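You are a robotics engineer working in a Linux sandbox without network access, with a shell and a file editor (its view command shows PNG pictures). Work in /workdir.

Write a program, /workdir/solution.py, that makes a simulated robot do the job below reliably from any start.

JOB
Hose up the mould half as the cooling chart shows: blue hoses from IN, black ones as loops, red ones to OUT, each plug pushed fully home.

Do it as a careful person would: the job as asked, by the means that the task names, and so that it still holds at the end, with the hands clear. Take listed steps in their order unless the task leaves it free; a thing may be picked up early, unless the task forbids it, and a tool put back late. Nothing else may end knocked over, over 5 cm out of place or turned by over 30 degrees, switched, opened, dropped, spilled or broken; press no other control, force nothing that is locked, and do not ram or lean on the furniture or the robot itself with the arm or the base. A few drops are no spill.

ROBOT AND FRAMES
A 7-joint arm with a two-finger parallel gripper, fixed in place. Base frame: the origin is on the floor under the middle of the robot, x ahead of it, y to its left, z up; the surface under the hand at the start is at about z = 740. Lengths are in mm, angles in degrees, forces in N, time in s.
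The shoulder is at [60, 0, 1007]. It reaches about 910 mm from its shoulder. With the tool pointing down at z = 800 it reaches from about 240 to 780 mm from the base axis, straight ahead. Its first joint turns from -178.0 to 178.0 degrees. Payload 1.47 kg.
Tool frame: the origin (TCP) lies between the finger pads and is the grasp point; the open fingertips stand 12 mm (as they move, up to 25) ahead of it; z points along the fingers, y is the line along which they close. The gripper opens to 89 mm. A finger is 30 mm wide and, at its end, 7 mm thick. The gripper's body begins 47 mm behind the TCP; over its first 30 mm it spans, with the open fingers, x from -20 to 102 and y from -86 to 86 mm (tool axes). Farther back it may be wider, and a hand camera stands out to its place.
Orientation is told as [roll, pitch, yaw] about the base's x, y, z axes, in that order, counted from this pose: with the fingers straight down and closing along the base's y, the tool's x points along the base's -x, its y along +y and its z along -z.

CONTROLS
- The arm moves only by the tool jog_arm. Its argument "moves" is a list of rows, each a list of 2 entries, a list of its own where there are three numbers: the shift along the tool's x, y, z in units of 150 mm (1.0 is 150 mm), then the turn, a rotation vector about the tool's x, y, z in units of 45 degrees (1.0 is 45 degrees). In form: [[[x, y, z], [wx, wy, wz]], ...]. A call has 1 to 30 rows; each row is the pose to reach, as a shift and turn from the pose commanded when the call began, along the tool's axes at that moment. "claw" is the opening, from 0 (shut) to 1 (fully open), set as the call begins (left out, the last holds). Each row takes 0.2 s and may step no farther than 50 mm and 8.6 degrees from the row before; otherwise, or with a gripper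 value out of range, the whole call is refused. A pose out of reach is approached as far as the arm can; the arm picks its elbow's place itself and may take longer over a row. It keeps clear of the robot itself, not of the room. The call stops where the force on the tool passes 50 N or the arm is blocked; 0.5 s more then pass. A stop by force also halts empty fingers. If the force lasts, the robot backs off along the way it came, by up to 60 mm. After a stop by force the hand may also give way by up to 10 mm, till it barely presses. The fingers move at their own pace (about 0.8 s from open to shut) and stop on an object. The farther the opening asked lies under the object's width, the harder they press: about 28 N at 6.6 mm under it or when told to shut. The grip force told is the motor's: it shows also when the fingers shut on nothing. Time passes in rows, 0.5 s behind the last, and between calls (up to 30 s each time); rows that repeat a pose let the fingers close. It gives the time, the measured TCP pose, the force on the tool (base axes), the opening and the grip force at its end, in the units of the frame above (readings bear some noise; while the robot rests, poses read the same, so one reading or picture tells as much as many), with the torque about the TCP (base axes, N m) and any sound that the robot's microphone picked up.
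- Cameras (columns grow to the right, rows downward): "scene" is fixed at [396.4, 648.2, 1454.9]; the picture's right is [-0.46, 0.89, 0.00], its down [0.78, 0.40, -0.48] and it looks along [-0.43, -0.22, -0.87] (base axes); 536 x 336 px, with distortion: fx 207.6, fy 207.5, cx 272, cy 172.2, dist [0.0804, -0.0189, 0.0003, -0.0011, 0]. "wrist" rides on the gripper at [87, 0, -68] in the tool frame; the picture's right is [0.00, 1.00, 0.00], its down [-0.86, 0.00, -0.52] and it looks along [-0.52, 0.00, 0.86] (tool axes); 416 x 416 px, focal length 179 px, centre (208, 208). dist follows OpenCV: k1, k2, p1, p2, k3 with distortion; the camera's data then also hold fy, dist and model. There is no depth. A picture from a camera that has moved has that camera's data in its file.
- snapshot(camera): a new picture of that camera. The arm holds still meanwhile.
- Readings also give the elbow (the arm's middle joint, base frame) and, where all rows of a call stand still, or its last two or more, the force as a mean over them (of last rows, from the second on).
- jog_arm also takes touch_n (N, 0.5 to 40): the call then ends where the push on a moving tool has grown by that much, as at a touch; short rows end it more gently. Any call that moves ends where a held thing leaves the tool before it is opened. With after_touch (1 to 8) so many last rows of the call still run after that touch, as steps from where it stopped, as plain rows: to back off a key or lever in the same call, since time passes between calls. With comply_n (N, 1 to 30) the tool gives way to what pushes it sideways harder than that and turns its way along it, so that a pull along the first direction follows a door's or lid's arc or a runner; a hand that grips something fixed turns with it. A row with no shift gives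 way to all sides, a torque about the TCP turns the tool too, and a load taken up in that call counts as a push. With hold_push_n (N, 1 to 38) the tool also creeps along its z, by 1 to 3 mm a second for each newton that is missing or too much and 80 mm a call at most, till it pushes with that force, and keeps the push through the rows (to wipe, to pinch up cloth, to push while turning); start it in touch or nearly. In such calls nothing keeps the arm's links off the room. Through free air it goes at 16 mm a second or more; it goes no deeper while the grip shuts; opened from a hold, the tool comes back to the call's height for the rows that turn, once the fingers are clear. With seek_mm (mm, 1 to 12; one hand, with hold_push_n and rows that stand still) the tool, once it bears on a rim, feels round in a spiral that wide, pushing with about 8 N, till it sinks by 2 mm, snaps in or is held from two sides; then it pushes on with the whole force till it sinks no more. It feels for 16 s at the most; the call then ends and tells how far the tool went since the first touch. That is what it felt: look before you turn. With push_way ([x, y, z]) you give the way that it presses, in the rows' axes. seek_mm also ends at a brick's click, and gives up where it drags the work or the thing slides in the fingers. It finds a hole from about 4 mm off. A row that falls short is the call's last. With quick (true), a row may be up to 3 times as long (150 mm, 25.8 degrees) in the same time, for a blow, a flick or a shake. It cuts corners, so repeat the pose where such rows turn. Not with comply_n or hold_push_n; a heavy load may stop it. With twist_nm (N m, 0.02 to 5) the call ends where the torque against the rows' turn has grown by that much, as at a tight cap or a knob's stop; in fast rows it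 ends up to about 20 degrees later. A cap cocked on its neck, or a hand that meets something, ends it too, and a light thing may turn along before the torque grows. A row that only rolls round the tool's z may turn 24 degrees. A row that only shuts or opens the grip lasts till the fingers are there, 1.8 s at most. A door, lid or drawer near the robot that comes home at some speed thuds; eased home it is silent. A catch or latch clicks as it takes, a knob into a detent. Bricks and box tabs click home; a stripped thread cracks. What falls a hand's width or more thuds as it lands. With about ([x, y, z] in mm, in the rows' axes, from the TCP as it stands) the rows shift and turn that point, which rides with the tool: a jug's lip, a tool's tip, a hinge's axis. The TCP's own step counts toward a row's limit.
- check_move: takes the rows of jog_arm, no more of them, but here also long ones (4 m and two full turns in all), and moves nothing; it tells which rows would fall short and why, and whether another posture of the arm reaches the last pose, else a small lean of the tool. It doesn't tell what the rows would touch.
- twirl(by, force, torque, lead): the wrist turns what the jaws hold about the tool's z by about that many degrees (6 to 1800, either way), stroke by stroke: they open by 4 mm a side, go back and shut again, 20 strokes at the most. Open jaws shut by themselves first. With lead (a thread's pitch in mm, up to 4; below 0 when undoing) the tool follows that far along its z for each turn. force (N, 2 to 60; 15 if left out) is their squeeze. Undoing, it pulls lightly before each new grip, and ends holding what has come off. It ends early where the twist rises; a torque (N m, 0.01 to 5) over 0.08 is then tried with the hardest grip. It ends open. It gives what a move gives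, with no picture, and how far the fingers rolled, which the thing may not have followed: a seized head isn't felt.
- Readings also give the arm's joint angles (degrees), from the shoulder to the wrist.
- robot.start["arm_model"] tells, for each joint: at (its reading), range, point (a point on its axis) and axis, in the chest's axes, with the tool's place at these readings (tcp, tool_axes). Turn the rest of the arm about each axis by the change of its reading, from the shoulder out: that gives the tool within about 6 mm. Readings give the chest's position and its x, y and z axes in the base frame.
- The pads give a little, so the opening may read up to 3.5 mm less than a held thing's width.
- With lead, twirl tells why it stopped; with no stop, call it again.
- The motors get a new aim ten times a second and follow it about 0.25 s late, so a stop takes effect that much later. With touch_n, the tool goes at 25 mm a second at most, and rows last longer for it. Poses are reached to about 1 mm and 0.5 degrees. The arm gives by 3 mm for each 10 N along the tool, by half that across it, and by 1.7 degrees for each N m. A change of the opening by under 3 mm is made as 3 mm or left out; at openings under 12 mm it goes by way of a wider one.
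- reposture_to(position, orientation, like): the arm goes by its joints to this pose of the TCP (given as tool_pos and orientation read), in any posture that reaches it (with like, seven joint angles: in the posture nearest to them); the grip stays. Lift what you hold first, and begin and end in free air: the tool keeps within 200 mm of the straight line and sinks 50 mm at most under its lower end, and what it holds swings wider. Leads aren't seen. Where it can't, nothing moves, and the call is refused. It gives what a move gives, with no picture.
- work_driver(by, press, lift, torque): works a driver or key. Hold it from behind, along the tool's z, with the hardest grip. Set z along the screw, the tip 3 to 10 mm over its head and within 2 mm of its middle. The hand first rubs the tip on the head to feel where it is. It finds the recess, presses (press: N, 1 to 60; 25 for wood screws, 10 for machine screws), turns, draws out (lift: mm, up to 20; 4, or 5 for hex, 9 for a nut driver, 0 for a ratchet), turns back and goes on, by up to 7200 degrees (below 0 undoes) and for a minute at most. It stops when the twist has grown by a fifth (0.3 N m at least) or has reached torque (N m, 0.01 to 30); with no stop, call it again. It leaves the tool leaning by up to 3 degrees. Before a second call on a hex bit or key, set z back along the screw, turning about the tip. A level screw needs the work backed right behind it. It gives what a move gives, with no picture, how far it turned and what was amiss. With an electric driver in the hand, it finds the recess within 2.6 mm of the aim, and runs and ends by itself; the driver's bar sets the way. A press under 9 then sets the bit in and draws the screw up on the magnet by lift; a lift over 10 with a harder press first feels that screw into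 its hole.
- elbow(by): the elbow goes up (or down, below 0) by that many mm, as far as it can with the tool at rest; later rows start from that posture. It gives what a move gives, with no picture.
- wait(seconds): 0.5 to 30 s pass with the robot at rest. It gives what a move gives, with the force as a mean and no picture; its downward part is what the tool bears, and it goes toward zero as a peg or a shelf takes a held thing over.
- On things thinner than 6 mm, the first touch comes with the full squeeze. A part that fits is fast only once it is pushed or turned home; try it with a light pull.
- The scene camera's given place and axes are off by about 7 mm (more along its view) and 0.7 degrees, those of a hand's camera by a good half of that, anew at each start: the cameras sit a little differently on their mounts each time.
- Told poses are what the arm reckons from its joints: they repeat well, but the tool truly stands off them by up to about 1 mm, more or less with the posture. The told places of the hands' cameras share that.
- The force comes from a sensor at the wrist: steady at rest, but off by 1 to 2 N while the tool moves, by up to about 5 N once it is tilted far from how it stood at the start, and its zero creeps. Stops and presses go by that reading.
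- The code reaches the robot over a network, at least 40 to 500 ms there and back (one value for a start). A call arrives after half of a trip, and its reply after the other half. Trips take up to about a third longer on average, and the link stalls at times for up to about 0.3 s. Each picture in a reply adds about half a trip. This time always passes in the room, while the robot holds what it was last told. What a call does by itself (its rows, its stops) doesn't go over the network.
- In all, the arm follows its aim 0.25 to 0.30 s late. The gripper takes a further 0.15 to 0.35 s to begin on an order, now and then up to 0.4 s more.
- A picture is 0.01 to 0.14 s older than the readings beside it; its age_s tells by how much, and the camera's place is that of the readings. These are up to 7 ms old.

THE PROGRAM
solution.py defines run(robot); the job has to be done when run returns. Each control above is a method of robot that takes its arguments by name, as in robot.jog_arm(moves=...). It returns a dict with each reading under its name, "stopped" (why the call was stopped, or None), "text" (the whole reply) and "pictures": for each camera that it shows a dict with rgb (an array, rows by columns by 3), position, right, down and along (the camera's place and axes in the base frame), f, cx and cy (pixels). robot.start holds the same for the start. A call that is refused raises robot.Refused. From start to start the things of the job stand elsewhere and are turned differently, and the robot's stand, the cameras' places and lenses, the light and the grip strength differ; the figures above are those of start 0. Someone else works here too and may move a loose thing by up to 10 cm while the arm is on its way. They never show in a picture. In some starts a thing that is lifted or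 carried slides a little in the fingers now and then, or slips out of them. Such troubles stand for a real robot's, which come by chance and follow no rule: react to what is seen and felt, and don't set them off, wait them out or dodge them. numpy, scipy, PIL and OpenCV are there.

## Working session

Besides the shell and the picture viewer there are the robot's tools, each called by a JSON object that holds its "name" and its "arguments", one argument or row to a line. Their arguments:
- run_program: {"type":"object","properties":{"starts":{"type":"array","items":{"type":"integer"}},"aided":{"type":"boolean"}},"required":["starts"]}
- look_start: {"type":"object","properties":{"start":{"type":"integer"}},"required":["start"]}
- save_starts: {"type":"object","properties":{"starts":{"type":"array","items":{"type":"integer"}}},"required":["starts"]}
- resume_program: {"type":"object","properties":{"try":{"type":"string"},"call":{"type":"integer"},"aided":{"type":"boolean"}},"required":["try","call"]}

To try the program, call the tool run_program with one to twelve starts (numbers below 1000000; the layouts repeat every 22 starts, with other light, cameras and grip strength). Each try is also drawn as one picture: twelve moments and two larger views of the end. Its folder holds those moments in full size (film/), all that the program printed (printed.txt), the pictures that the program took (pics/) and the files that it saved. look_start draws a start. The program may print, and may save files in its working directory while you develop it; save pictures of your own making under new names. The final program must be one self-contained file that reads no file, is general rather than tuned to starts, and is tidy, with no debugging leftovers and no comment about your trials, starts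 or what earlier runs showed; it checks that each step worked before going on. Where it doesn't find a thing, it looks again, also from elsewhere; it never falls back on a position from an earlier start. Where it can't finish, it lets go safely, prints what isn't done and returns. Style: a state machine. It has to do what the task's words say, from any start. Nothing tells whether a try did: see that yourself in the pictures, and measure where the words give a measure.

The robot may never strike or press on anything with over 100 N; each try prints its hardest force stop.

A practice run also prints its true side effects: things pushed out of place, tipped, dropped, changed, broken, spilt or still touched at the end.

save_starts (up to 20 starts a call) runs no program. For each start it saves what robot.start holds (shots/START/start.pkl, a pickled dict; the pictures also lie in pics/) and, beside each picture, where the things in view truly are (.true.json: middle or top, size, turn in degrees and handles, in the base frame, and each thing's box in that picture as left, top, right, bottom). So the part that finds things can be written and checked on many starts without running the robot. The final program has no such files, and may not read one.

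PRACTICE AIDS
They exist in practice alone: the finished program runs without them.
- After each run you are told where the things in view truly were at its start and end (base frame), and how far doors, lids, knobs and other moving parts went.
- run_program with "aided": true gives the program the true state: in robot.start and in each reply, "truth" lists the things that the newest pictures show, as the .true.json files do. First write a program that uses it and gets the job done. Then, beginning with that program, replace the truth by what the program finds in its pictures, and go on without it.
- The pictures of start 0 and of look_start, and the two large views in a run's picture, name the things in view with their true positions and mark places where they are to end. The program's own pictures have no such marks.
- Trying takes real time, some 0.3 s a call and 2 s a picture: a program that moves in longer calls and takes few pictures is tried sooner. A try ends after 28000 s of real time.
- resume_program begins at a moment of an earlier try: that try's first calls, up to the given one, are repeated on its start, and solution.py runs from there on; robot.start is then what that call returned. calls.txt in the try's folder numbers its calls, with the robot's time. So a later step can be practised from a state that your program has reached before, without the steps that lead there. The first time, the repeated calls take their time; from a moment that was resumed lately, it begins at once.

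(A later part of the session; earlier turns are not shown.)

```bash
cd /workdir && cat src/40_rig.py src/50_plugs.py
```

```text
# ---------------------------------------------------------------------------- the rig

class Rig:
    def __init__(self, origin, yaw):
        self.origin, self.yaw = np.array(origin, float), float(yaw)
        self.inward, self.left = direction(yaw), direction(yaw + 90.0)
        self.axes = np.column_stack([self.inward, self.left, UP])
        self.bench = self.origin[2] - PORT_HEIGHT

    def local(self, points):
        return (points - self.origin) @ self.axes

    def world(self, *local):
        return self.origin + self.axes @ local

    def above_bench(self, ahead, left, height):
        return self.world(ahead, left, height - PORT_HEIGHT)

    def port(self, name):
        return self.world(0.0, PORTS[name], 0.0)

    def corners(self, box, side=1):
        return self.origin + (np.array(list(itertools.product(*zip(*box)))) * [1, side, 1]) @ self.axes.T

    def manifolds(self):
        """The corners of the IN block and of the OUT block."""
        return [self.corners(MANIFOLD, side) for side in (1, -1)]


def manifold_masks(view):
    """Where the picture shows thick blue things and thick red things."""
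    red, green, blue = np.moveaxis(view.rgb, 2, 0)
    masks = []
    for mask in ((blue > 1.9 * red) & (blue > 1.4 * green) & (blue > 35),
                 (red > 2.1 * green) & (red > 2.1 * blue) & (red > 45)):
        mask = cv2.morphologyEx(mask.astype(np.uint8), cv2.MORPH_CLOSE, np.ones((3, 3), np.uint8))
        mask = ndimage.binary_fill_holes(mask).astype(np.uint8)
        masks.append(cv2.morphologyEx(mask, cv2.MORPH_OPEN, np.ones((9, 9), np.uint8)))
    return masks


def manifold_spots(view):
    """For blue and for red, where blocks of a manifold's size stand on the bench."""
    spots = []
    for mask in manifold_masks(view):
        count, labels = cv2.connectedComponents(mask)
        found = []
        for label in range(1, count):
            points = view.on_level(np.argwhere(labels == label)[:, ::-1], NOMINAL_BENCH + 65.0)
            spread = np.sqrt(np.abs(np.linalg.eigvalsh(np.cov(points[:, :2].T))))
            middle = points.mean(axis=0)
            if 9.0 < spread[0] and spread[1] < 60.0 and np.hypot(*middle[:2]) < 1000.0:
                found.append(middle)
        spots.append(found)
    return spots


def rough_rig(views):
    """The rig as told by a blue and a red block at the right distance, or None."""
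    blues, reds = ([spot for spots in column for spot in spots]
                   for column in zip(*map(manifold_spots, views)))
    pairs = []
    for blue, red in itertools.product(blues, reds):
        middle, yaw = (blue + red) / 2, compass(blue - red) - 90.0
        error = abs(np.linalg.norm(blue - red) - MANIFOLD_SPAN)
        if error < 70.0 and abs(wrap(compass(middle) - yaw)) < 60.0:
            pairs.append((error, middle - 15.0 * direction(yaw), yaw))
    if not pairs:
        return None
    _, middle, yaw = min(pairs, key=lambda pair: pair[0])
    return Rig([middle[0], middle[1], NOMINAL_BENCH + PORT_HEIGHT], yaw)


def match_manifolds(views, rig):
    """Shift a rough rig till its manifolds cover the blue and the red blocks in the
    pictures.  Gives the rig and the share by which the worse of the two overlaps."""
    masks = [[mask > 0 for mask in manifold_masks(view)] for view in views]

    def placed(x):
        return Rig(rig.world(x[0], x[1], 0.0), rig.yaw + x[2] / 5.0)

    def overlaps(x):
        common, drawn = np.zeros(2), np.ones(2)
        for view, pair in zip(views, masks):
            for k, block in enumerate(placed(x).manifolds()):
                outline = view.silhouette([block]) & (view.clearance > 6.0)
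                common[k] += np.count_nonzero(outline & pair[k])
                drawn[k] += np.count_nonzero(outline)
        return common / drawn

    x = np.zeros(3)
    for stride in (16.0, 8.0, 4.0, 2.0):
        for _ in range(6):
            trials = [x] + [x + sign * stride * axis for axis in np.eye(3) for sign in (-1, 1)]
            best = int(np.argmax([overlaps(trial).sum() for trial in trials]))
            x = trials[best]
            if best == 0:
                break
    return placed(x), overlaps(x).min()


def port_scores(view, rig, name, reach, pitch):
    """How much the face round a port looks like a brass ring and like a dark bore, for
    each shift up to reach.  Gives the two maps and the face point of each entry."""
    span = np.arange(-reach - 13.0, reach + 13.01, pitch)
    points = rig.port(name) + span[None, :, None] * rig.left + span[:, None, None] * UP
    uv = view.project(points)
    half = int(round(13.0 / pitch))
    radius = np.hypot(*np.mgrid[-half:half + 1, -half:half + 1]) * pitch
    ring = np.exp(-((radius - 10.0) / 1.6) ** 2).astype(np.float32)
    bore = (ramp(radius, 2.0, 3.8) - 0.45 * ramp(radius, 4.2, 6.0)).astype(np.float32)
    brass = sample(view.rgb[..., 1] - view.rgb[..., 2], uv)
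    ring_score = cv2.matchTemplate(brass, ring, cv2.TM_CCOEFF_NORMED)
    bore_score = cv2.matchTemplate(sample(view.grey, uv), bore, cv2.TM_CCOEFF_NORMED,
                                   mask=(radius < 7.0).astype(np.float32))
    inner = (slice(half, -half),) * 2
    seen = view.shows(uv[inner], margin=6.0)
    return np.nan_to_num(ring_score) * seen, np.nan_to_num(bore_score).clip(-1, 1) * seen, points[inner]


def ports_in_sight(view, rig):
    names = []
    for name in PORTS:
        sight = rig.port(name) - view.origin
        if (view.shows(view.project(rig.port(name)), margin=8.0) and np.linalg.norm(sight) < 360.0
                and unit(sight) @ rig.inward > 0.42):
            names.append(name)
    return names


def sight_ports(view, rig, reach):
    """The pixel of each empty port that is found within reach of where the rig has it."""
    sightings = {}
    for name in ports_in_sight(view, rig):
        ring, bore, points = port_scores(view, rig, name, reach, 0.5)
        score = ndimage.gaussian_filter(ndimage.maximum_filter(ring, 5) + bore, 0.7)
        row, column = np.unravel_index(score.argmax(), score.shape)
        inside = 0 < row < score.shape[0] - 1 and 0 < column < score.shape[1] - 1
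        if inside and bore[row, column] > 0.55 and score[row, column] > 1.0:
            near = (slice(max(row - 3, 0), row + 4), slice(max(column - 3, 0), column + 4))
            weight = np.maximum(bore[near] - 0.85 * bore[near].max(), 0.0)
            point = (points[near] * weight[..., None]).sum(axis=(0, 1)) / weight.sum()
            sightings[name] = view.project(point)
    return sightings


def fit_rig(views, sightings, rig, lens):
    """The rig's pose and the lens that explain the sightings best, and their misfit."""
    prior = np.array([4.0, 4.0, 4.0, 0.008, 0.008, 0.008, 0.004])

    def errors(x):
        trial = Rig(x[:3], x[3])
        rows = []
        for view, seen in zip(views, sightings):
            view.calibrate(x[4:])
            rows += [view.project(trial.port(name)) - uv for name, uv in seen.items()]
        return np.concatenate(rows)

    def residuals(x):
        level = (x[2] - NOMINAL_BENCH - PORT_HEIGHT) / 10.0
        return np.concatenate([errors(x) / 0.5, x[4:] / prior, [level]])

    x = least_squares(residuals, np.concatenate([rig.origin, [rig.yaw], lens]), loss="soft_l1",
                      x_scale=np.concatenate([[4.0, 4.0, 4.0, 0.5], prior])).x
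    return Rig(x[:3], x[3]), x[4:], float(np.median(np.abs(errors(x))))


def measure_rig(views, rig, lens):
    """Refine a rough rig and calibrate the wrist camera on its ports."""
    for reach in (20.0, 10.0, 4.0):
        sightings = [sight_ports(view, rig, reach) for view in views]
        if sum(len(seen) >= 2 for seen in sightings) < 3:
            raise Trouble("too few ports were seen")
        rig, lens, misfit = fit_rig(views, sightings, rig, lens)
    names = set().union(*sightings)
    if misfit > 0.8 or len(names) < len(PORTS) - 1:
        raise Trouble("the ports that were seen do not fit the mould")
    return rig, lens


# ---------------------------------------------------------------------------- plugs

def shades(rgb, ground):
    """How much each pixel has the colour of each hose, and of brass.  Black is told by
    how much darker than the ground a pixel is."""
    red, green, blue = np.moveaxis(rgb, 2, 0)
    shade = {"brass": ramp((green - blue) / (green + blue + 12.0), 0.05, 0.33),
             "red": ramp((red - green) / (red + green + 12.0), 0.13, 0.44),
             "blue": ramp((blue - red) / (blue + red + 12.0), 0.10, 0.46)}
    shade["red"] *= 1.0 - ramp(shade["brass"], 0.3, 0.9)
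    coloured = ramp(sum(shade.values()), 0.0, 0.5)
    shade["black"] = ramp(1.0 - rgb.mean(axis=2) / ground, 0.24, 0.54) * (1.0 - coloured)
    return shade


class Sight:
    """A picture sorted into the colours of the hoses and the brass of their plugs.
    For each colour, `shade` tells how much a pixel has it and `known` whether the pixel
    can tell at all, which it cannot on the hand or on a like-coloured part of the rig."""

    def __init__(self, view, rig):
        self.view = view
        size = int(np.clip(45.0 * view.focal / (view.origin[2] - rig.bench), 15, 75)) | 1
        ground = cv2.morphologyEx(cv2.GaussianBlur(view.grey, (0, 0), 1.0), cv2.MORPH_CLOSE,
                                  np.ones((size, size), np.uint8))
        self.shade = shades(cv2.GaussianBlur(view.rgb, (0, 0), 0.5), ground)

        def beside(solids):
            mask = cv2.dilate(view.silhouette(solids).astype(np.uint8), np.ones((5, 5), np.uint8))
            return ((mask == 0) & (view.clearance > 2.0)).astype(np.float32)

        blocks = rig.manifolds()
        self.known = {"brass": beside([]), "blue": beside(blocks[:1]), "red": beside(blocks[1:]),
                      "black": beside(blocks + [rig.corners(MOULD), rig.corners(BASE_PLATE)])}


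class Plug:
    def __init__(self, colour, centre, yaw, pitch=0.0, quality=0.0):
        self.colour, self.centre = colour, np.array(centre, float)
        self.yaw, self.pitch, self.quality = float(yaw), float(pitch), quality
        self.axis = direction(yaw, pitch)

    def at(self, along):
        return self.centre + np.multiply.outer(along, self.axis)

    def rings(self, profile):
        side = direction(self.yaw + 90.0)
        circle = CIRCLE @ np.array([side, np.cross(self.axis, side)])
        return np.concatenate([self.at(along) + radius * circle for along, radius in profile])


class PlugPatch:
    """The part of one picture round a plug, for comparing with drawings of it."""

    FINE = 4

    def __init__(self, sight, plug):
        self.view = sight.view
        around = plug.rings(((-23.0, 5.0), (-17.0, 13.0), (14.0, 13.0)))
        uv = self.view.project(around)
        limit = np.array(self.view.grey.shape[::-1])
        self.low = np.clip(np.floor(uv.min(axis=0)) - 3, 0, limit - 4).astype(int)
        high = np.clip(np.ceil(uv.max(axis=0)) + 4, self.low + 4, limit).astype(int)
        self.size = high - self.low
        window = (slice(self.low[1], high[1]), slice(self.low[0], high[0]))
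        self.shade = np.stack([sight.shade[c][window] for c in (plug.colour, "brass")])
        self.weight = np.stack([sight.known[c][window] for c in (plug.colour, "brass")])
        others = sum(sight.shade[c][window] for c in ("blue", "red") if c != plug.colour)
        self.weight *= (1.0 - ramp(others, 0.2, 0.7)) * self.view.silhouette([around])[window]

    def draw(self, plug):
        """The shades of its own colour and of brass that a plug gives.  The camera blurs
        colour more than brightness."""
        stub = ((-30.0, HOSE_RADIUS), (-20.0, HOSE_RADIUS))
        layers = [(stub, plug.colour), (PLUG_BODY, plug.colour), (PLUG_COLLAR, "brass"),
                  (PLUG_FACE, "dull brass"), (PLUG_PIN, "steel")]
        if (self.view.origin - plug.centre) @ plug.axis < PLUG_COLLAR[0][0]:
            layers.reverse()
        canvas = np.full((*(self.size[::-1] * self.FINE), 3), PAINT["bench"], np.uint8)
        for profile, colour in layers:
            uv = (self.view.project(plug.rings(profile)) - self.low + 0.5) * self.FINE - 0.5
            outline = cv2.convexHull((16 * uv.clip(-8000, 8000)).astype(np.int32))
            cv2.fillConvexPoly(canvas, outline, PAINT[colour], shift=4)
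        rgb = cv2.resize(canvas, self.size.tolist(), interpolation=cv2.INTER_AREA).astype(np.float32)
        tint = rgb - (rgb @ np.float32([0.3, 0.59, 0.11]))[..., None]
        rgb = cv2.GaussianBlur(rgb - tint, (0, 0), 0.7) + cv2.GaussianBlur(tint, (0, 0), 1.2)
        shade = shades(rgb, 1.1 * PAINT["bench"][0])
        return np.stack([shade[plug.colour], shade["brass"]])

    def errors(self, plug):
        return (self.weight * (self.draw(plug) - self.shade)).ravel()

    def likeness(self, plug):
        """For body and collar: the sums that correlate the drawing with the picture."""
        drawn, seen = self.draw(plug) * self.weight, self.shade * self.weight
        return [(a * b).sum(axis=(1, 2)) for a, b in ((drawn, seen), (drawn, drawn), (seen, seen))]


def fit_plug(sights, plug, doubt=(20.0, 20.0, 4.0, 40.0, 8.0), frame=np.eye(3)):
    """Move a plug till its drawing matches the pictures.  The doubt tells how far it may
    stray along the axes of frame, in yaw and in pitch."""
    sights = [s for s in sights if s.view.sees(plug.centre)]
    sights = sorted(sights, key=lambda s: np.linalg.norm(s.view.origin - plug.centre))[:4]
    if not sights:
        return Plug(plug.colour, plug.centre, plug.yaw, plug.pitch)

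    def placed(x):
        return Plug(plug.colour, plug.centre + frame @ x[:3], plug.yaw + x[3], plug.pitch + x[4])

    def errors(x):
        return np.concatenate([patch.errors(placed(x)) for patch in patches] + [1.5 * x / doubt])

    x, nudges = np.zeros(5), np.diag([0.6, 0.6, 0.6, 2.5, 2.5])
    for _ in range(7):
        patches = [PlugPatch(sight, placed(x)) for sight in sights]
        now = errors(x)
        slope = np.column_stack([(errors(x + d) - errors(x - d)) / (2 * d.sum()) for d in nudges])
        step = -np.linalg.solve(slope.T @ slope, slope.T @ now)
        cost, share = min((np.sum(errors(x + share * step) ** 2), share) for share in (3.0, 1.5, 0.6))
        if cost > 0.998 * (now @ now):
            break
        x = x + share * step
    fitted = placed(x)
    both, drawn, seen = np.sum([patch.likeness(fitted) for patch in patches], axis=0)
    fitted.quality = float(np.min(both / np.sqrt((drawn + 1.0) * (np.maximum(seen, 0.5 * drawn) + 1.0))))
    return fitted
```

```bash
cd /workdir && cat src/55_scene.py dev/lib.py dev/xlib.py dev/collect_main.py dev/mk.sh dev/t_scene.py
```

```text
# ---------------------------------------------------------------------------- the bench

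class Scene:
    """The space over the bench, cut into cells.  For each colour, a cell tells how far the
    pictures agree that it holds that colour.  Bare bench speaks against it in full;
    another colour only in part, as that may stand in front."""

    CELL = 2.5
    COLOURS = (*HOSE_LENGTH, "brass")

    def __init__(self, sights, rig, low=(-330.0, -620.0), high=(110.0, 620.0)):
        self.sights, self.rig = sights, rig
        self.corner = rig.above_bench(*low, self.CELL)
        rows, columns = (int((b - a) / self.CELL) + 1 for a, b in zip(low, high))
        votes = np.zeros((2, 40, rows, columns, 4), np.float32)
        for sight in sights:
            view = sight.view
            shade = np.dstack([sight.shade[c] for c in self.COLOURS]).astype(np.float32)
            taken = cv2.morphologyEx(shade.max(axis=2), cv2.MORPH_CLOSE, np.ones((3, 3), np.uint8))[..., None]
            steep = view.rays(np.dstack(np.indices(view.grey.shape)[::-1]))[..., 2:].clip(-1.0, 0.0)
            weight = np.dstack([sight.known[c] for c in self.COLOURS]) * steep ** 2
            ballots = [(weight * part).astype(np.float32)
                       for part in (shade, 1.0 - 0.65 * (taken - shade))]
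            lens = np.array([[view.focal, 0, view.centre[0]], [0, view.focal, view.centre[1]], [0, 0, 1]])
            for level in range(votes.shape[1]):
                start = self.corner + level * self.CELL * UP - view.origin
                if start[2] > -20.0:
                    break
                warp = lens @ view.axes.T @ np.column_stack([rig.left, rig.inward, start / self.CELL])
                for tally, ballot in zip(votes, ballots):
                    tally[level] += (300.0 / start[2]) ** 2 * cv2.warpPerspective(
                        ballot, warp, (columns, rows), flags=cv2.INTER_LINEAR | cv2.WARP_INVERSE_MAP)
        share = votes[0] / (votes[1] + 0.08)
        self.cells = {c: np.ascontiguousarray(share[..., k]) for k, c in enumerate(self.COLOURS)}
        self.cells["any"] = share.sum(axis=3).clip(0.0, 1.0)

    def shade(self, colour, points):
        ahead, left, up = np.moveaxis((points - self.corner) @ self.rig.axes / self.CELL, -1, 0)
        return ndimage.map_coordinates(self.cells[colour], [np.maximum(up, 0.0), ahead, left], order=1)

    def brass_spots(self):
        brass = ndimage.gaussian_filter(self.cells["brass"], 1.2, mode="nearest")
        peaks = np.argwhere((brass > 0.2) & (brass == ndimage.maximum_filter(brass, (7, 3, 3))))
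        points = self.corner + self.CELL * peaks[:, [1, 2, 0]] @ self.rig.axes.T
        ahead, left, _ = self.rig.local(points).T
        return points[(ahead < -7.0) | (np.abs(left) > 322.0)]

    def plugs_at(self, spot):
        """For each colour, the plug that fits best with its collar near this spot."""
        angles = list(itertools.product(np.arange(0.0, 360.0, 12.0), (0.0, -25.0, 25.0)))
        frames = np.array([[direction(yaw, pitch), direction(yaw + 90.0)] for yaw, pitch in angles])
        collars = spot + 3.5 * np.array(list(itertools.product((-1, 0, 1), (-1, 0, 1), (-2, -1, 0, 1))))
        collars[:, 2] = np.maximum(collars[:, 2], self.rig.bench + PLUG_RADIUS)

        def mean(colour, pattern):
            return self.shade(colour, collars[:, None, None] + np.array(pattern) @ frames).mean(axis=2)

        brass = mean("brass", [(1, -4), (1, 0), (1, 4), (3, 0)])
        unlikely = 0.002 * (collars[:, 2:] - self.rig.bench) + 0.15 * np.abs(frames[:, 0, 2])
        for colour in HOSE_LENGTH:
            body = mean(colour, list(itertools.product((-9, -14, -19), (-6, 0, 6))) + [(-24, 0), (-30, 0)])
            beside = mean(colour, [(-12, -12), (-12, 12), (2, 0), (9, 0)])
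            score = body * np.sqrt(brass) - 0.2 * beside - unlikely
            place, turn = np.unravel_index(score.argmax(), score.shape)
            yield Plug(colour, collars[place] - 6.0 * frames[turn, 0], *angles[turn], score.max())

    def loose_plugs(self):
        """All plugs that are not in a port."""
        guesses = [plug for spot in self.brass_spots() for plug in self.plugs_at(spot)]
        plugs, tried = [], []
        for guess in sorted(guesses, key=lambda plug: -plug.quality):
            if guess.quality < 0.15 or any(np.linalg.norm(guess.at(5.0) - other.at(5.0)) < 9.0
                                           for other in plugs + tried):
                continue
            tried.append(guess)
            plug = fit_plug(self.sights, guess)
            if plug.quality > 0.6 and all(np.linalg.norm(plug.at(4.0) - other.at(4.0)) > 10.0
                                          and np.linalg.norm(plug.centre - other.centre) > 10.0
                                          for other in plugs):
                plugs.append(plug)
        return [plug for plug in plugs
                if min(np.linalg.norm(plug.at(11.0) - self.rig.port(name)) for name in PORTS) > 12.0]

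    def follow(self, plug, ends, step=8.0, width=500):
        """Follow the hose from a plug to whichever of the ends it leads to.  Gives that end
        (None if it reaches none) and the points along the hose."""
        length, floor = HOSE_LENGTH[plug.colour], self.rig.bench + HOSE_RADIUS
        turns = np.radians(list(itertools.product((-36, -22, -10, 0, 10, 22, 36), (-14, 0, 14))))
        paths = plug.at([-PLUG_HALF + step, -PLUG_HALF])[None]
        scores, best = np.zeros(1), (0.25, None, None)
        for count in range(1, int(1.07 * length / step) + 1):
            last = unit(paths[:, -1] - paths[:, -2])
            yaw = np.arctan2(last[:, 1:2], last[:, :1]) + turns[:, 0]
            pitch = np.arcsin(last[:, 2:]) + turns[:, 1]
            way = np.dstack([np.cos(yaw) * np.cos(pitch), np.sin(yaw) * np.cos(pitch), np.sin(pitch)])
            tips = paths[:, -1:] + step * way
            tips[..., 2] = np.maximum(tips[..., 2], floor)
            seen = self.shade(plug.colour, np.stack([tips, (tips + paths[:, -1:]) / 2])).mean(axis=0)
            totals = (scores[:, None] + seen - turns ** 2 @ [1.0, 2.5]).ravel()
            order = np.argsort(-totals)
            keys = np.dstack([tips / [3.0, 3.0, 4.0], 2.0 * way]).reshape(-1, 6)[order].round()
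            keep = order[np.sort(np.unique(keys, axis=0, return_index=True)[1])[:width]]
            paths = np.concatenate([paths[keep // len(turns)], tips.reshape(-1, 1, 3)[keep]], axis=1)
            scores = totals[keep]
            for end in ends:
                gap = np.linalg.norm(paths[:, -1] - end.at(-PLUG_HALF), axis=1)
                along = unit(paths[:, -1] - paths[:, -2]) @ end.axis
                rating = (scores / count - (gap / 25.0) ** 2 - 0.3 * (1.0 - along)
                          - ((count * step - length) / 60.0) ** 2)
                if rating.max() > best[0]:
                    best = (rating.max(), end, paths[rating.argmax(), 1:])
            if count == int(length / step):
                likeliest = paths[0, 1:]
        return (best[1], best[2]) if best[1] else (None, likeliest)
import glob,pickle,sys,cv2,numpy as np
sys.path.insert(0,'/workdir/dev')
from mont import mont
_src=''.join(open(f).read() for f in sorted(glob.glob('/workdir/src/*.py')))
open('/tmp/sol_all.py','w').write(_src)
exec(compile(_src,'/tmp/sol_all.py','exec'),globals())
def load(d): return pickle.load(open(d+'/rec.pkl','rb'))
def im(r): return cv2.cvtColor(np.array(r['pic']['rgb']),cv2.COLOR_RGB2BGR)
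def mkview(r,lens=np.zeros(7)):
    p,o=r['pose'];return View(r['pic'],lens,Pose(p,o[2],-o[1],o[0]),r['width'])
import os
def calib(d):
    f=d+'/cal.pkl'
    if os.path.exists(f): o,y,lens=pickle.load(open(f,'rb')); return Rig(o,y),lens
    R=load(d);rig=rough_rig([mkview(r) for r in R if r['tag']=='find']);V=[mkview(r) for r in R if r['tag']=='survey'];rig,_=match_manifolds(V,rig)
    rig,lens=measure_rig([mkview(r) for r in R if r['tag']=='cal']+V[4:7],rig,np.zeros(7));pickle.dump((rig.origin,rig.yaw,lens),open(f,'wb'));return rig,lens
def true_plugs(recs):
    T={}
    for r in recs:
        for t in r['truth'] or []: T[(t['name'],tuple(t['centre']))]=t
    ends=[(t['name'],np.array(c)) for t in T.values() if 'corners' in t for c in t['corners']];out=[]
    for t in T.values():
        if 'plug' in t['name']:
            c=np.array(t['centre']);out.append((t['name'].split()[0],c,t['yaw'],t['tilt']))
    return out
def ortho(V,rig,s=2.0):
    a,l=np.mgrid[60:-460:-s,620:-620:-s];P=rig.origin+np.stack([a,l,0*a-44],-1)@rig.axes.T
    best=np.zeros(a.shape);I=np.zeros(a.shape+(3,))
    for v in V:
        uv=v.project(P);w=v.shows(uv)/np.linalg.norm(P-v.origin,axis=-1)*(((P-v.origin)@v.axes[:,2])>10)
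        m=w>best;best[m]=w[m]
        for c in range(3): I[...,2-c][m]=sample(v.rgb[...,c],uv)[m]
    return I.clip(0,255).astype(np.uint8)

DIRS=[f'/workdir/runs/01{4 if k<11 else 5}_start{k}' for k in range(22)]
def top(sc,scale=1.0):
    c={k:v[:24].max(0) for k,v in sc.cells.items()}
    I=np.full(c['red'].shape+(3,),210.)
    for k,col in (('black',(0,0,0)),('blue',(230,70,0)),('red',(0,0,230)),('brass',(0,190,230))):
        a=ramp(c[k],.3,.8)[...,None];I=I*(1-a)+a*np.array(col)
    I=cv2.resize(I[::-1,::-1].astype(np.uint8),None,fx=scale,fy=scale);H,W=I.shape[:2]
    def px(p):
        a,l,_=((p-sc.corner)@sc.rig.axes/sc.CELL+.5).T*scale;return np.stack([W-l,H-a],-1).round().astype(np.int32)
    for b in sc.rig.manifolds()+[sc.rig.corners(MOULD)]: cv2.polylines(I,[cv2.convexHull(px(b))],True,(90,90,90),1)
    return I,px

import pickle
class X:
    def __init__(s,robot,cal):
        s.robot=robot;s.arm=Arm(robot);s.rig=Rig(cal[0],cal[1]);s.lens=np.array(cal[2]);s.rec=[]
    def snap(s,tag):
        arm=s.arm;r=s.robot.snapshot(camera='wrist');s.truth=r.get('truth')
        s.rec.append(dict(tag=tag,pic=dict(r['pictures']['wrist']),truth=r.get('truth'),pose=(arm.reading['tool_pos'],arm.reading['orientation']),q=arm.reading['joint angles'],width=arm.width))
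        return Sight(View(r['pictures']['wrist'],s.lens,arm.pose,arm.width),s.rig)
    def save(s): pickle.dump(s.rec,open('rec.pkl','wb'))
    def pose(s,p,yaw,pitch=0,roll=0): return Pose(p,yaw_within_travel(p,yaw),pitch,roll)
    def at(s,a,l,h,rel=180,pitch=0,roll=0): return s.pose(s.rig.above_bench(a,l,h),s.rig.yaw+rel,pitch,roll)
    def survey(s,L=((-150,-300),(-230,-150),(-130,0),(-230,150),(-150,300))):
        S=[]
        for a,l in L:
            s.arm.travel(s.at(a,l,240),opening=89);S.append(s.snap('survey'))
        s.S=S;s.P=find_plugs(S,s.rig);return s.P
    def show(s,p): return (p.colour,s.rig.local(p.centre).round(1).tolist(),round(wrap(p.yaw-s.rig.yaw)),round(p.pitch),round(p.quality,2))
    def nearest(s,a,l): return min(s.P,key=lambda p:np.linalg.norm(s.rig.local(p.centre)[:2]-(a,l)))
    def grasp(s,p):
        arm=s.arm;S=[]
        g=s.pose(p.at(-9.),p.yaw+180)
        arm.travel(arm.aim.at_height(s.rig.bench+170),g.at_height(s.rig.bench+170))
        for dx,dy,h in ((-45,35,125),(10,-35,110),(0,0,75)):
            arm.travel(g.at_height(s.rig.bench+h).shifted(dx*p.axis+dy*direction(p.yaw+90)),opening=60);S.append(s.snap('close'))
        q=fit_plug(S,p);print('close',s.show(p),s.show(q))
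        g=s.pose(q.at(-9.),q.yaw+180).at_height(max(s.rig.bench+26.5,q.centre[2]+17))
        arm.travel(g.shifted(UP*25),opening=32,rest=2)
        st=arm.move(g,step=10,touch_n=8,rest=1)
        arm.grip(0);print('grasp',st,arm.width,arm.force.round(1))
        P=arm.pose
        s.held=Plug(q.colour,[(q.centre-P.position)@P.axes[:,0],0,(q.centre-P.position)@P.axes[:,2]],0,0)
        s.inhand('gripped')
    def inhand(s,tag):
        S=s.snap(tag);P=s.arm.pose;ax=P.axes@s.held.axis
        g=Plug(s.held.colour,P.position+P.axes@s.held.centre,compass(ax),np.degrees(np.arcsin(ax[2])))
        q=fit_plug([S],g,doubt=(3,2,2,5,10),frame=P.axes)
        T=[np.array(t['centre']) for t in s.truth or [] if 'plug' in t['name']]
        t=min(T,key=lambda c:np.linalg.norm(c-q.centre)) if T else q.centre*0
        print(tag,'tool',((q.centre-P.position)@P.axes).round(1),'axis',(q.axis@P.axes).round(2),round(q.quality,2),'truth',((t-P.position)@P.axes).round(1),'F',(s.arm.force@s.rig.axes).round(1),'w',s.arm.width)
        return q
    def before(s,name,gap,dl=0,dz=0):
        g=s.pose(s.rig.port(name),s.rig.yaw+180)
        return g.shifted(-g.axes@s.held.at(20.)+s.rig.axes@[-gap,dl,dz])
    def insert(s,name):
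        arm=s.arm;rig=s.rig
        arm.travel(s.before(name,45).shifted(UP*30));s.inhand('turned')
        for dl,dz in ((0,0),(0,4),(0,-4)):
            st=arm.move(s.before(name,8,dl,dz),touch_n=8,step=12);arm.move(s.before(name,3,dl,dz),step=5,rest=2);f0=arm.force
            off=np.array([0.,dl,dz]);first=None;out=[st];snapped=False;F=np.zeros(3)
            while off[0]<32:
                off+=[3,.25*F[1],.25*F[2]+.8*(first is not None)]
                arm.move(s.before(name,-off[0],off[1],off[2]),rest=1)
                tip=rig.local(arm.pose.position+arm.pose.axes@s.held.at(20.))-[0,PORTS[name],0];F=(arm.force-f0)@rig.axes
                out.append(f'{tip[0]:.1f}{F.round(0)}{arm.heard}')
                if first is None and -F[0]>2.5: first=tip[0]
                if 'snap' in arm.heard: snapped=True;break
                if -F[0]>41 or (-F[0]>17 and tip[0]-first<1): break
            print(name,dl,dz,tip.round(1),*out)
            if snapped: break
            arm.move(s.before(name,4,dl,dz),step=5,rest=1)
        for _ in range(3):
            F=(arm.force-f0)@rig.axes
            arm.move(arm.aim.shifted(rig.axes@(F*[.3,.2,.2]+[.6,0,0])),rest=1)
        print('unloaded',((arm.force-f0)@rig.axes).round(1))
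        arm.grip(27);arm.travel(arm.aim.shifted(UP*110));return snapped
    def lay(s,name,side,ang=60):
        arm=s.arm;rig=s.rig;L=HOSE_LENGTH[s.held.colour];l0=PORTS[name]
        a,l,_=rig.local(arm.aim.position);rel=arm.aim.yaw-rig.yaw
        a1,l1,_=rig.local(arm.aim.position-150*direction(arm.aim.yaw))
        arm.travel(arm.aim.shifted(UP*25),s.at((a-200)/2,(l+l1)/2,150,rel),s.at(-200,l1,L+90,rel),step=25);s.snap('dangle');s.tr()
        d=np.array([-np.cos(np.radians(ang)),side*np.sin(np.radians(ang))]);p0=np.array([-55.,l0]);rel=180-side*ang
        def at(r,h): return s.at(*(p0+d*r),h,rel)
        arm.travel(at(L-60,L+90),step=25,rest=4);s.snap('dangle');s.tr()
        arm.travel(at(L-60,L+10),step=20,rest=1);s.snap('touch');s.tr()
        R=L-60
        arm.travel(*[at(R*np.cos(t)*1.0-0,110+(L-100)*(1-np.sin(t))) if 0 else at(R*(1-u),110+(L-100)*np.sqrt(1-u*u)*(1-.35*np.sin(np.pi*u))) for u,t in zip(np.linspace(0,1,9)[1:],range(8))],step=25,rest=1);s.snap('laid');s.tr()
        return rig.above_bench(*(p0+d*L),8)
    def tr(s):
        print('  hand',s.rig.local(s.arm.pose.position).round(),[(s.rig.local(np.array(t['centre'])).round().tolist(),round(t['tilt'])) for t in s.truth if t['name'].startswith(s.held.colour) and 'plug' in t['name']],(s.arm.force@s.rig.axes).round(1))

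import pickle
def run(robot):
    arm=Arm(robot); lens=np.zeros(7); rec=[]
    def snap(tag):
        r=robot.snapshot(camera='wrist'); rec.append(dict(tag=tag,pic=dict(r['pictures']['wrist']),truth=r.get('truth'),pose=(arm.reading['tool_pos'],arm.reading['orientation']),q=arm.reading['joint angles'],width=arm.width))
        return View(r['pictures']['wrist'],lens,arm.pose,arm.width)
    def go(*p,**k):
        try: arm.travel(*p,**k)
        except Trouble as e: print('trouble',len(rec),e,arm.reading['joint angles'],arm.miss(p[-1]))
    try:
        views=[]; rig=None
        for k,b in enumerate((40,-10,85)):
            p=SHOULDER+470*direction(b)+UP*70
            g=Pose(p,b+180,-20)
            if k==0: arm.reposture(g)
            else: go(g,swing=True)
            views.append(snap('find')); rig=rough_rig(views)
            if rig: break
        def visit(tag,*L):
            V=[]
            for (a,l,h,rel,pitch,roll) in L:
                g=Pose(rig.above_bench(a,l,h),rig.yaw+rel,pitch,roll).within_reach()
                w=wrist_angle(g.position,g.yaw);g.yaw+=w-np.clip(w,-160,160)
                go(g)
                if tag: V.append(snap(tag))
            return V
        V=visit('survey',(-135,-380,240,180,0,0),(-135,-130,240,180,0,0),(-135,130,240,180,0,0),(-135,380,240,180,0,0),(-250,270,200,180,-25,0),(-250,0,200,180,-25,0),(-250,-270,200,180,-25,0))
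        rig,ov=match_manifolds(V[4:]+V[:1]+V[3:4],rig)
        views=visit('cal',(-110,-200,140,55,0,-25),(-120,-50,140,40,5,-20),(-110,130,140,70,0,-30))
        visit(None,(-160,0,280,30,0,0))
        visit('chart',(-40,-60,350,0,42,0))
        visit(None,(-160,0,280,30,0,0),(-160,0,280,330,0,0))
        visit('chart',(-40,80,350,360,42,0))
        visit(None,(-160,0,280,330,0,0))
        views+=visit('cal',(-110,-130,140,290,0,30),(-120,50,140,320,5,20),(-110,200,140,305,0,25))
        try:
            r0=rig;rig,lens=measure_rig(views+V[4:],rig,lens); print('rig',k,round(ov,2),r0.local(rig.origin).round(1),rig.origin.round(1),round(rig.yaw,2))
        except Trouble as e: print(e)
    finally:
        pickle.dump(rec,open('rec.pkl','wb'))
#!/bin/bash
# mk.sh main.py start : experiment program with stored calibration
cd /workdir; cat src/*.py dev/xlib.py > solution.py
python3 - >> solution.py <<P
import pickle,glob
print('CAL={')
for f in glob.glob('runs/01[01]_start*/cal.pkl'):
    o,y,l=pickle.load(open(f,'rb'));print(f.split('start')[1].split('/')[0],':',(o.tolist(),y,l.tolist()),',')
print('}');print('START=$2')
P
cat $1 >> solution.py
import sys,time; sys.path.insert(0,'/workdir/dev')
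from lib import *
E=[];IM=[]
for k in map(int,sys.argv[1:]):
    d=DIRS[k];R=load(d);rig,lens=calib(d);S=[r for r in R if r['tag']=='survey']
    t=time.time();sg=[Sight(mkview(r,lens),rig) for r in S];sc=Scene(sg,rig);t1=time.time();P=sc.loose_plugs();t2=time.time();T=true_plugs(R);out=[]
    for n,c,y,tl in T:
        p=min(P,key=lambda p:np.linalg.norm(p.centre-c));e=p.centre-c
        if np.linalg.norm(e)>8 or p.colour!=n: out.append(('MISS',n,rig.local(c).round().tolist()));continue
        E.append([e@p.axis,e@direction(p.yaw+90),e[2],p.pitch,p.quality,list(HOSE_LENGTH).index(n)])
    I,px=top(sc,1.25);H={}
    for r in R:
        for t_ in r['truth']:
            if 'corners' in t_: H[tuple(t_['centre'])]=t_
    bad=0
    for p in P:
        cv2.arrowedLine(I,px(p.at(-20.)).tolist(),px(p.at(35.)).tolist(),(0,150,0),1,tipLength=.3)
        e,path=sc.follow(p,[q for q in P if q is not p and q.colour==p.colour])
        ok=e is not None and any(all(min(np.linalg.norm(np.array(c)-q.centre) for c in h['corners'])<25 for q in (p,e)) for h in H.values())
        if not ok: bad+=1;cv2.polylines(I,[px(path)],False,(255,0,255),1)
    cv2.putText(I,str(k),(5,20),0,.6,(0,0,0),2);IM.append(I[25:])
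    print(k,len(P),len(T),round(t1-t,1),round(t2-t1,1),round(time.time()-t2,1),'minq',round(min(p.quality for p in P),2),'badtrace',bad,out[:3])
E=np.array(E)
for k in (0,1,2): m=E[:,5]==k;print(np.nanmean(E[m],0).round(2),np.nanstd(E[m],0).round(2))
if len(IM)%2: IM.append(IM[0]*0)
cv2.imwrite(f'dev/s{sys.argv[1]}.png',np.vstack([np.hstack(IM[i:i+2]) for i in range(0,len(IM),2)]))
```

```bash
cd /workdir && cat dev/e1.py dev/e2.py dev/kin.py dev/mont.py; ls runs; (python3 dev/t_scene.py 0 1 2 3 4 5 6 7 > /tmp/a.txt & python3 dev/t_scene.py 8 9 10 11 12 13 14 15 > /tmp/b.txt; wait; python3 dev/t_scene.py 16 17 18 19 20 21 > /tmp/c.txt); cat /tmp/a.txt /tmp/b.txt /tmp/c.txt
```

```text
def run(robot):
    x=X(robot,CAL[START]);arm=x.arm;rig=x.rig
    try:
        arm.reposture(x.at(-150,-300,240))
        for p in x.survey(): print(x.show(p))
        x.grasp(x.nearest(-50,70))
        arm.travel(arm.aim.shifted(UP*70));x.inhand('lifted')
        g=x.before('1',45);arm.travel(g.shifted(UP*25));x.inhand('turned')
        print(arm.move(x.before('1',10),touch_n=6,step=10,rest=2));x.inhand('before');f0=arm.force
        for dl,dz in ((5,0),(3.5,0),(2.5,0),(-3.5,0),(-2.5,0),(0,5),(0,3.5),(0,2.5),(0,-3.5),(0,-2.5),(0,0)):
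            arm.move(x.before('1',4,dl,dz),step=5,rest=2);out=[]
            for d in np.arange(-1,12,2.):
                arm.move(x.before('1',-d,dl,dz),rest=2)
                tip=rig.local(arm.pose.position+arm.pose.axes@x.held.at(20.))-[0,147,0];F=(arm.force-f0)@rig.axes
                out.append(f'{tip.round(1)}{F.round(0)}{arm.heard}')
                if -F[0]>9 or arm.heard: break
            print(dl,dz,*out)
            arm.move(x.before('1',4,dl,dz),step=5,rest=1)
        x.inhand('after')
    finally: x.save()
def run(robot):
    x=X(robot,CAL[START]);arm=x.arm;rig=x.rig
    try:
        arm.reposture(x.at(-150,-300,240))
        for col,near,p1,p2 in (('blue',(-115,63),'1','IN A'),('blue',(-78,6),'3','IN B')):
            x.survey();x.P=[p for p in x.P if p.colour==col];print([x.show(p) for p in x.P])
            x.grasp(x.nearest(*near))
            e=x.lay(p1,np.sign(PORTS[p2]-PORTS[p1]));x.insert(p1)
            x.survey();x.P=[p for p in x.P if p.colour==col];print('expected',rig.local(e).round(),[x.show(p) for p in x.P])
            x.grasp(x.nearest(*rig.local(e)[:2]));arm.travel(arm.aim.shifted(UP*80));x.insert(p2)
        x.survey()
    finally: x.save()
import pickle,numpy as np,sys
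sys.path.insert(0,'/workdir/dev')
from base import *
from scipy.optimize import least_squares
class Kin:
    def __init__(s,start):
        m=start['arm_model'];s.q0=np.array(m['at']);s.P=np.array(m['point'])+start['chest position'];s.A=np.array(m['axis']);s.A/=np.linalg.norm(s.A,axis=1)[:,None]
        s.t=np.array(m['tcp'])+start['chest position'];s.R=np.array(m['tool_axes']).T;s.rng=np.array(m['range'])
    def fk(s,q):
        Rs=Rot.from_rotvec(s.A*np.radians(np.array(q)-s.q0)[:,None]).as_matrix()
        R=np.eye(3);t=np.zeros(3);pts=[];ax=[]
        for i in range(7):
            pts.append(R@s.P[i]+t);ax.append(R@s.A[i])
            t=t+R@(s.P[i]-Rs[i]@s.P[i]);R=R@Rs[i]
        return R@s.t+t,R@s.R,np.array(pts),np.array(ax)
    def ik(s,p,R,q,fix):
        q=np.array(q,float);fr=[i for i in range(7) if i!=fix]
        for it in range(60):
            t,Rc,pts,ax=s.fk(q)
            e=np.r_[p-t,300*Rot.from_matrix(R@Rc.T).as_rotvec()]
            if np.linalg.norm(e)<.05: return q
            J=np.r_[np.cross(ax,t-pts).T,300*ax.T][:,fr]
            d=np.degrees(np.linalg.solve(J.T@J+25*np.eye(6),J.T@e));d*=min(1,10/np.abs(d).max());q[fr]+=d
        return None
if __name__=='__main__':
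    st=pickle.load(open('shots/0/start.pkl','rb'));K=Kin(st)
    print(K.fk([41.6, 19.0, 1.2, 120.6, -5.0, 20.5, -171.9])[0],K.fk([-22.2, 2.2, 63.9, 130.0, -20.7, 9.5, -159.1])[0])
    x,c,n,l=pickle.load(open('dev/ba0.pkl','rb'))
    for s in [290,248,147,63,-63,-147,-248,-290]:
        p=c+s*l-18*n+[0,0,16];R=tool_rot(45);az=np.degrees(np.arctan2(p[1],p[0]-60))
        print('port',s,'az',round(az-45))
        for sg in(-1,1):
            q=[az,40,0,90,0,50,az-45-180];out=[]
            for j3 in range(0,121,10):
                q[2]=sg*j3;q=K.ik(p,R,q,2)
                if q is None:break
                if j3%30==0: print('   ',np.round(q).astype(int),'elbow',K.fk(q)[2][3].round())
import cv2,sys,numpy as np
def mont(files,cols,out,scale=1):
    ims=[cv2.imread(f) if isinstance(f,str) else f for f in files]
    h=max(i.shape[0] for i in ims);w=max(i.shape[1] for i in ims)
    rows=(len(ims)+cols-1)//cols
    M=np.zeros((rows*h,cols*w,3),np.uint8)
    for k,i in enumerate(ims): M[k//cols*h:k//cols*h+i.shape[0],k%cols*w:k%cols*w+i.shape[1]]=i
    if scale!=1: M=cv2.resize(M,None,fx=scale,fy=scale,interpolation=cv2.INTER_CUBIC)
    cv2.imwrite(out,M)
if __name__=='__main__':
    mont(sys.argv[4:],int(sys.argv[2]),sys.argv[1],float(sys.argv[3]))
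002_start1
004_start0
005_start0
006_start0
007_start0
008_start0
009_start0
009_start20
010_start0
010_start1
010_start10
010_start2
010_start3
010_start4
010_start5
010_start6
010_start7
010_start8
010_start9
011_start2
012_start2
013_start0
013_start13
014_start0
014_start1
014_start10
014_start2
014_start3
014_start4
014_start5
014_start6
014_start7
014_start8
014_start9
015_start11
015_start12
015_start13
015_start14
015_start15
015_start16
015_start17
015_start18
015_start19
015_start20
015_start21
0 15 10 2.1 3.0 9.6 minq 0.62 badtrace 3 []
1 12 12 2.0 3.2 8.0 minq 0.89 badtrace 0 []
2 12 10 2.0 3.7 7.7 minq 0.9 badtrace 0 []
3 12 10 1.8 3.0 7.0 minq 0.82 badtrace 0 []
4 13 10 1.5 2.9 7.1 minq 0.86 badtrace 1 []
5 13 10 1.5 2.4 7.2 minq 0.86 badtrace 1 []
6 12 12 1.6 2.9 6.7 minq 0.83 badtrace 0 []
7 15 12 1.7 3.4 8.7 minq 0.62 badtrace 3 []
[-0.56 -0.06 -0.16 -3.28  0.92  0.  ] [0.66 0.65 0.86 3.47 0.03 0.  ]
[-0.61 -0.03 -0.48 -1.4   0.9   1.  ] [0.75 0.66 0.91 2.39 0.03 0.  ]
[-0.2   0.01 -0.47 -3.55  0.95  2.  ] [0.56 0.67 0.91 3.26 0.02 0.  ]
8 13 10 2.0 2.7 8.3 minq 0.78 badtrace 1 []
9 12 11 2.1 2.5 8.0 minq 0.85 badtrace 0 []
10 13 12 2.0 3.2 8.4 minq 0.69 badtrace 0 []
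11 12 12 1.8 2.6 7.6 minq 0.72 badtrace 0 []
12 13 10 1.7 2.5 7.3 minq 0.85 badtrace 1 []
13 12 10 1.5 2.5 6.7 minq 0.87 badtrace 0 []
14 12 10 1.6 2.4 6.7 minq 0.89 badtrace 0 []
15 12 12 1.6 2.5 7.1 minq 0.84 badtrace 1 []
[-0.6   0.11 -0.27 -2.8   0.91  0.  ] [0.85 0.77 0.99 4.07 0.05 0.  ]
[-0.85  0.1  -0.55 -1.65  0.9   1.  ] [0.9  0.65 1.02 2.47 0.03 0.  ]
[-0.43  0.15 -0.38 -2.63  0.93  2.  ] [0.98 0.8  0.8  3.35 0.02 0.  ]
16 12 12 1.8 2.8 7.1 minq 0.85 badtrace 0 []
17 12 12 2.1 3.0 7.0 minq 0.87 badtrace 0 []
18 12 12 1.8 2.1 7.1 minq 0.87 badtrace 0 []
19 12 12 1.9 2.4 7.1 minq 0.84 badtrace 0 []
20 13 12 1.9 3.1 7.6 minq 0.62 badtrace 0 []
21 15 11 1.8 2.6 8.8 minq 0.71 badtrace 2 []
[-0.25 -0.09  0.15 -1.23  0.94  0.  ] [0.52 0.48 0.96 2.87 0.03 0.  ]
[-0.55 -0.01  0.01 -1.13  0.9   1.  ] [0.8  0.44 0.74 2.15 0.03 0.  ]
[-0.2  -0.11  0.19 -2.61  0.95  2.  ] [0.65 0.49 0.67 2.87 0.01 0.  ]
```

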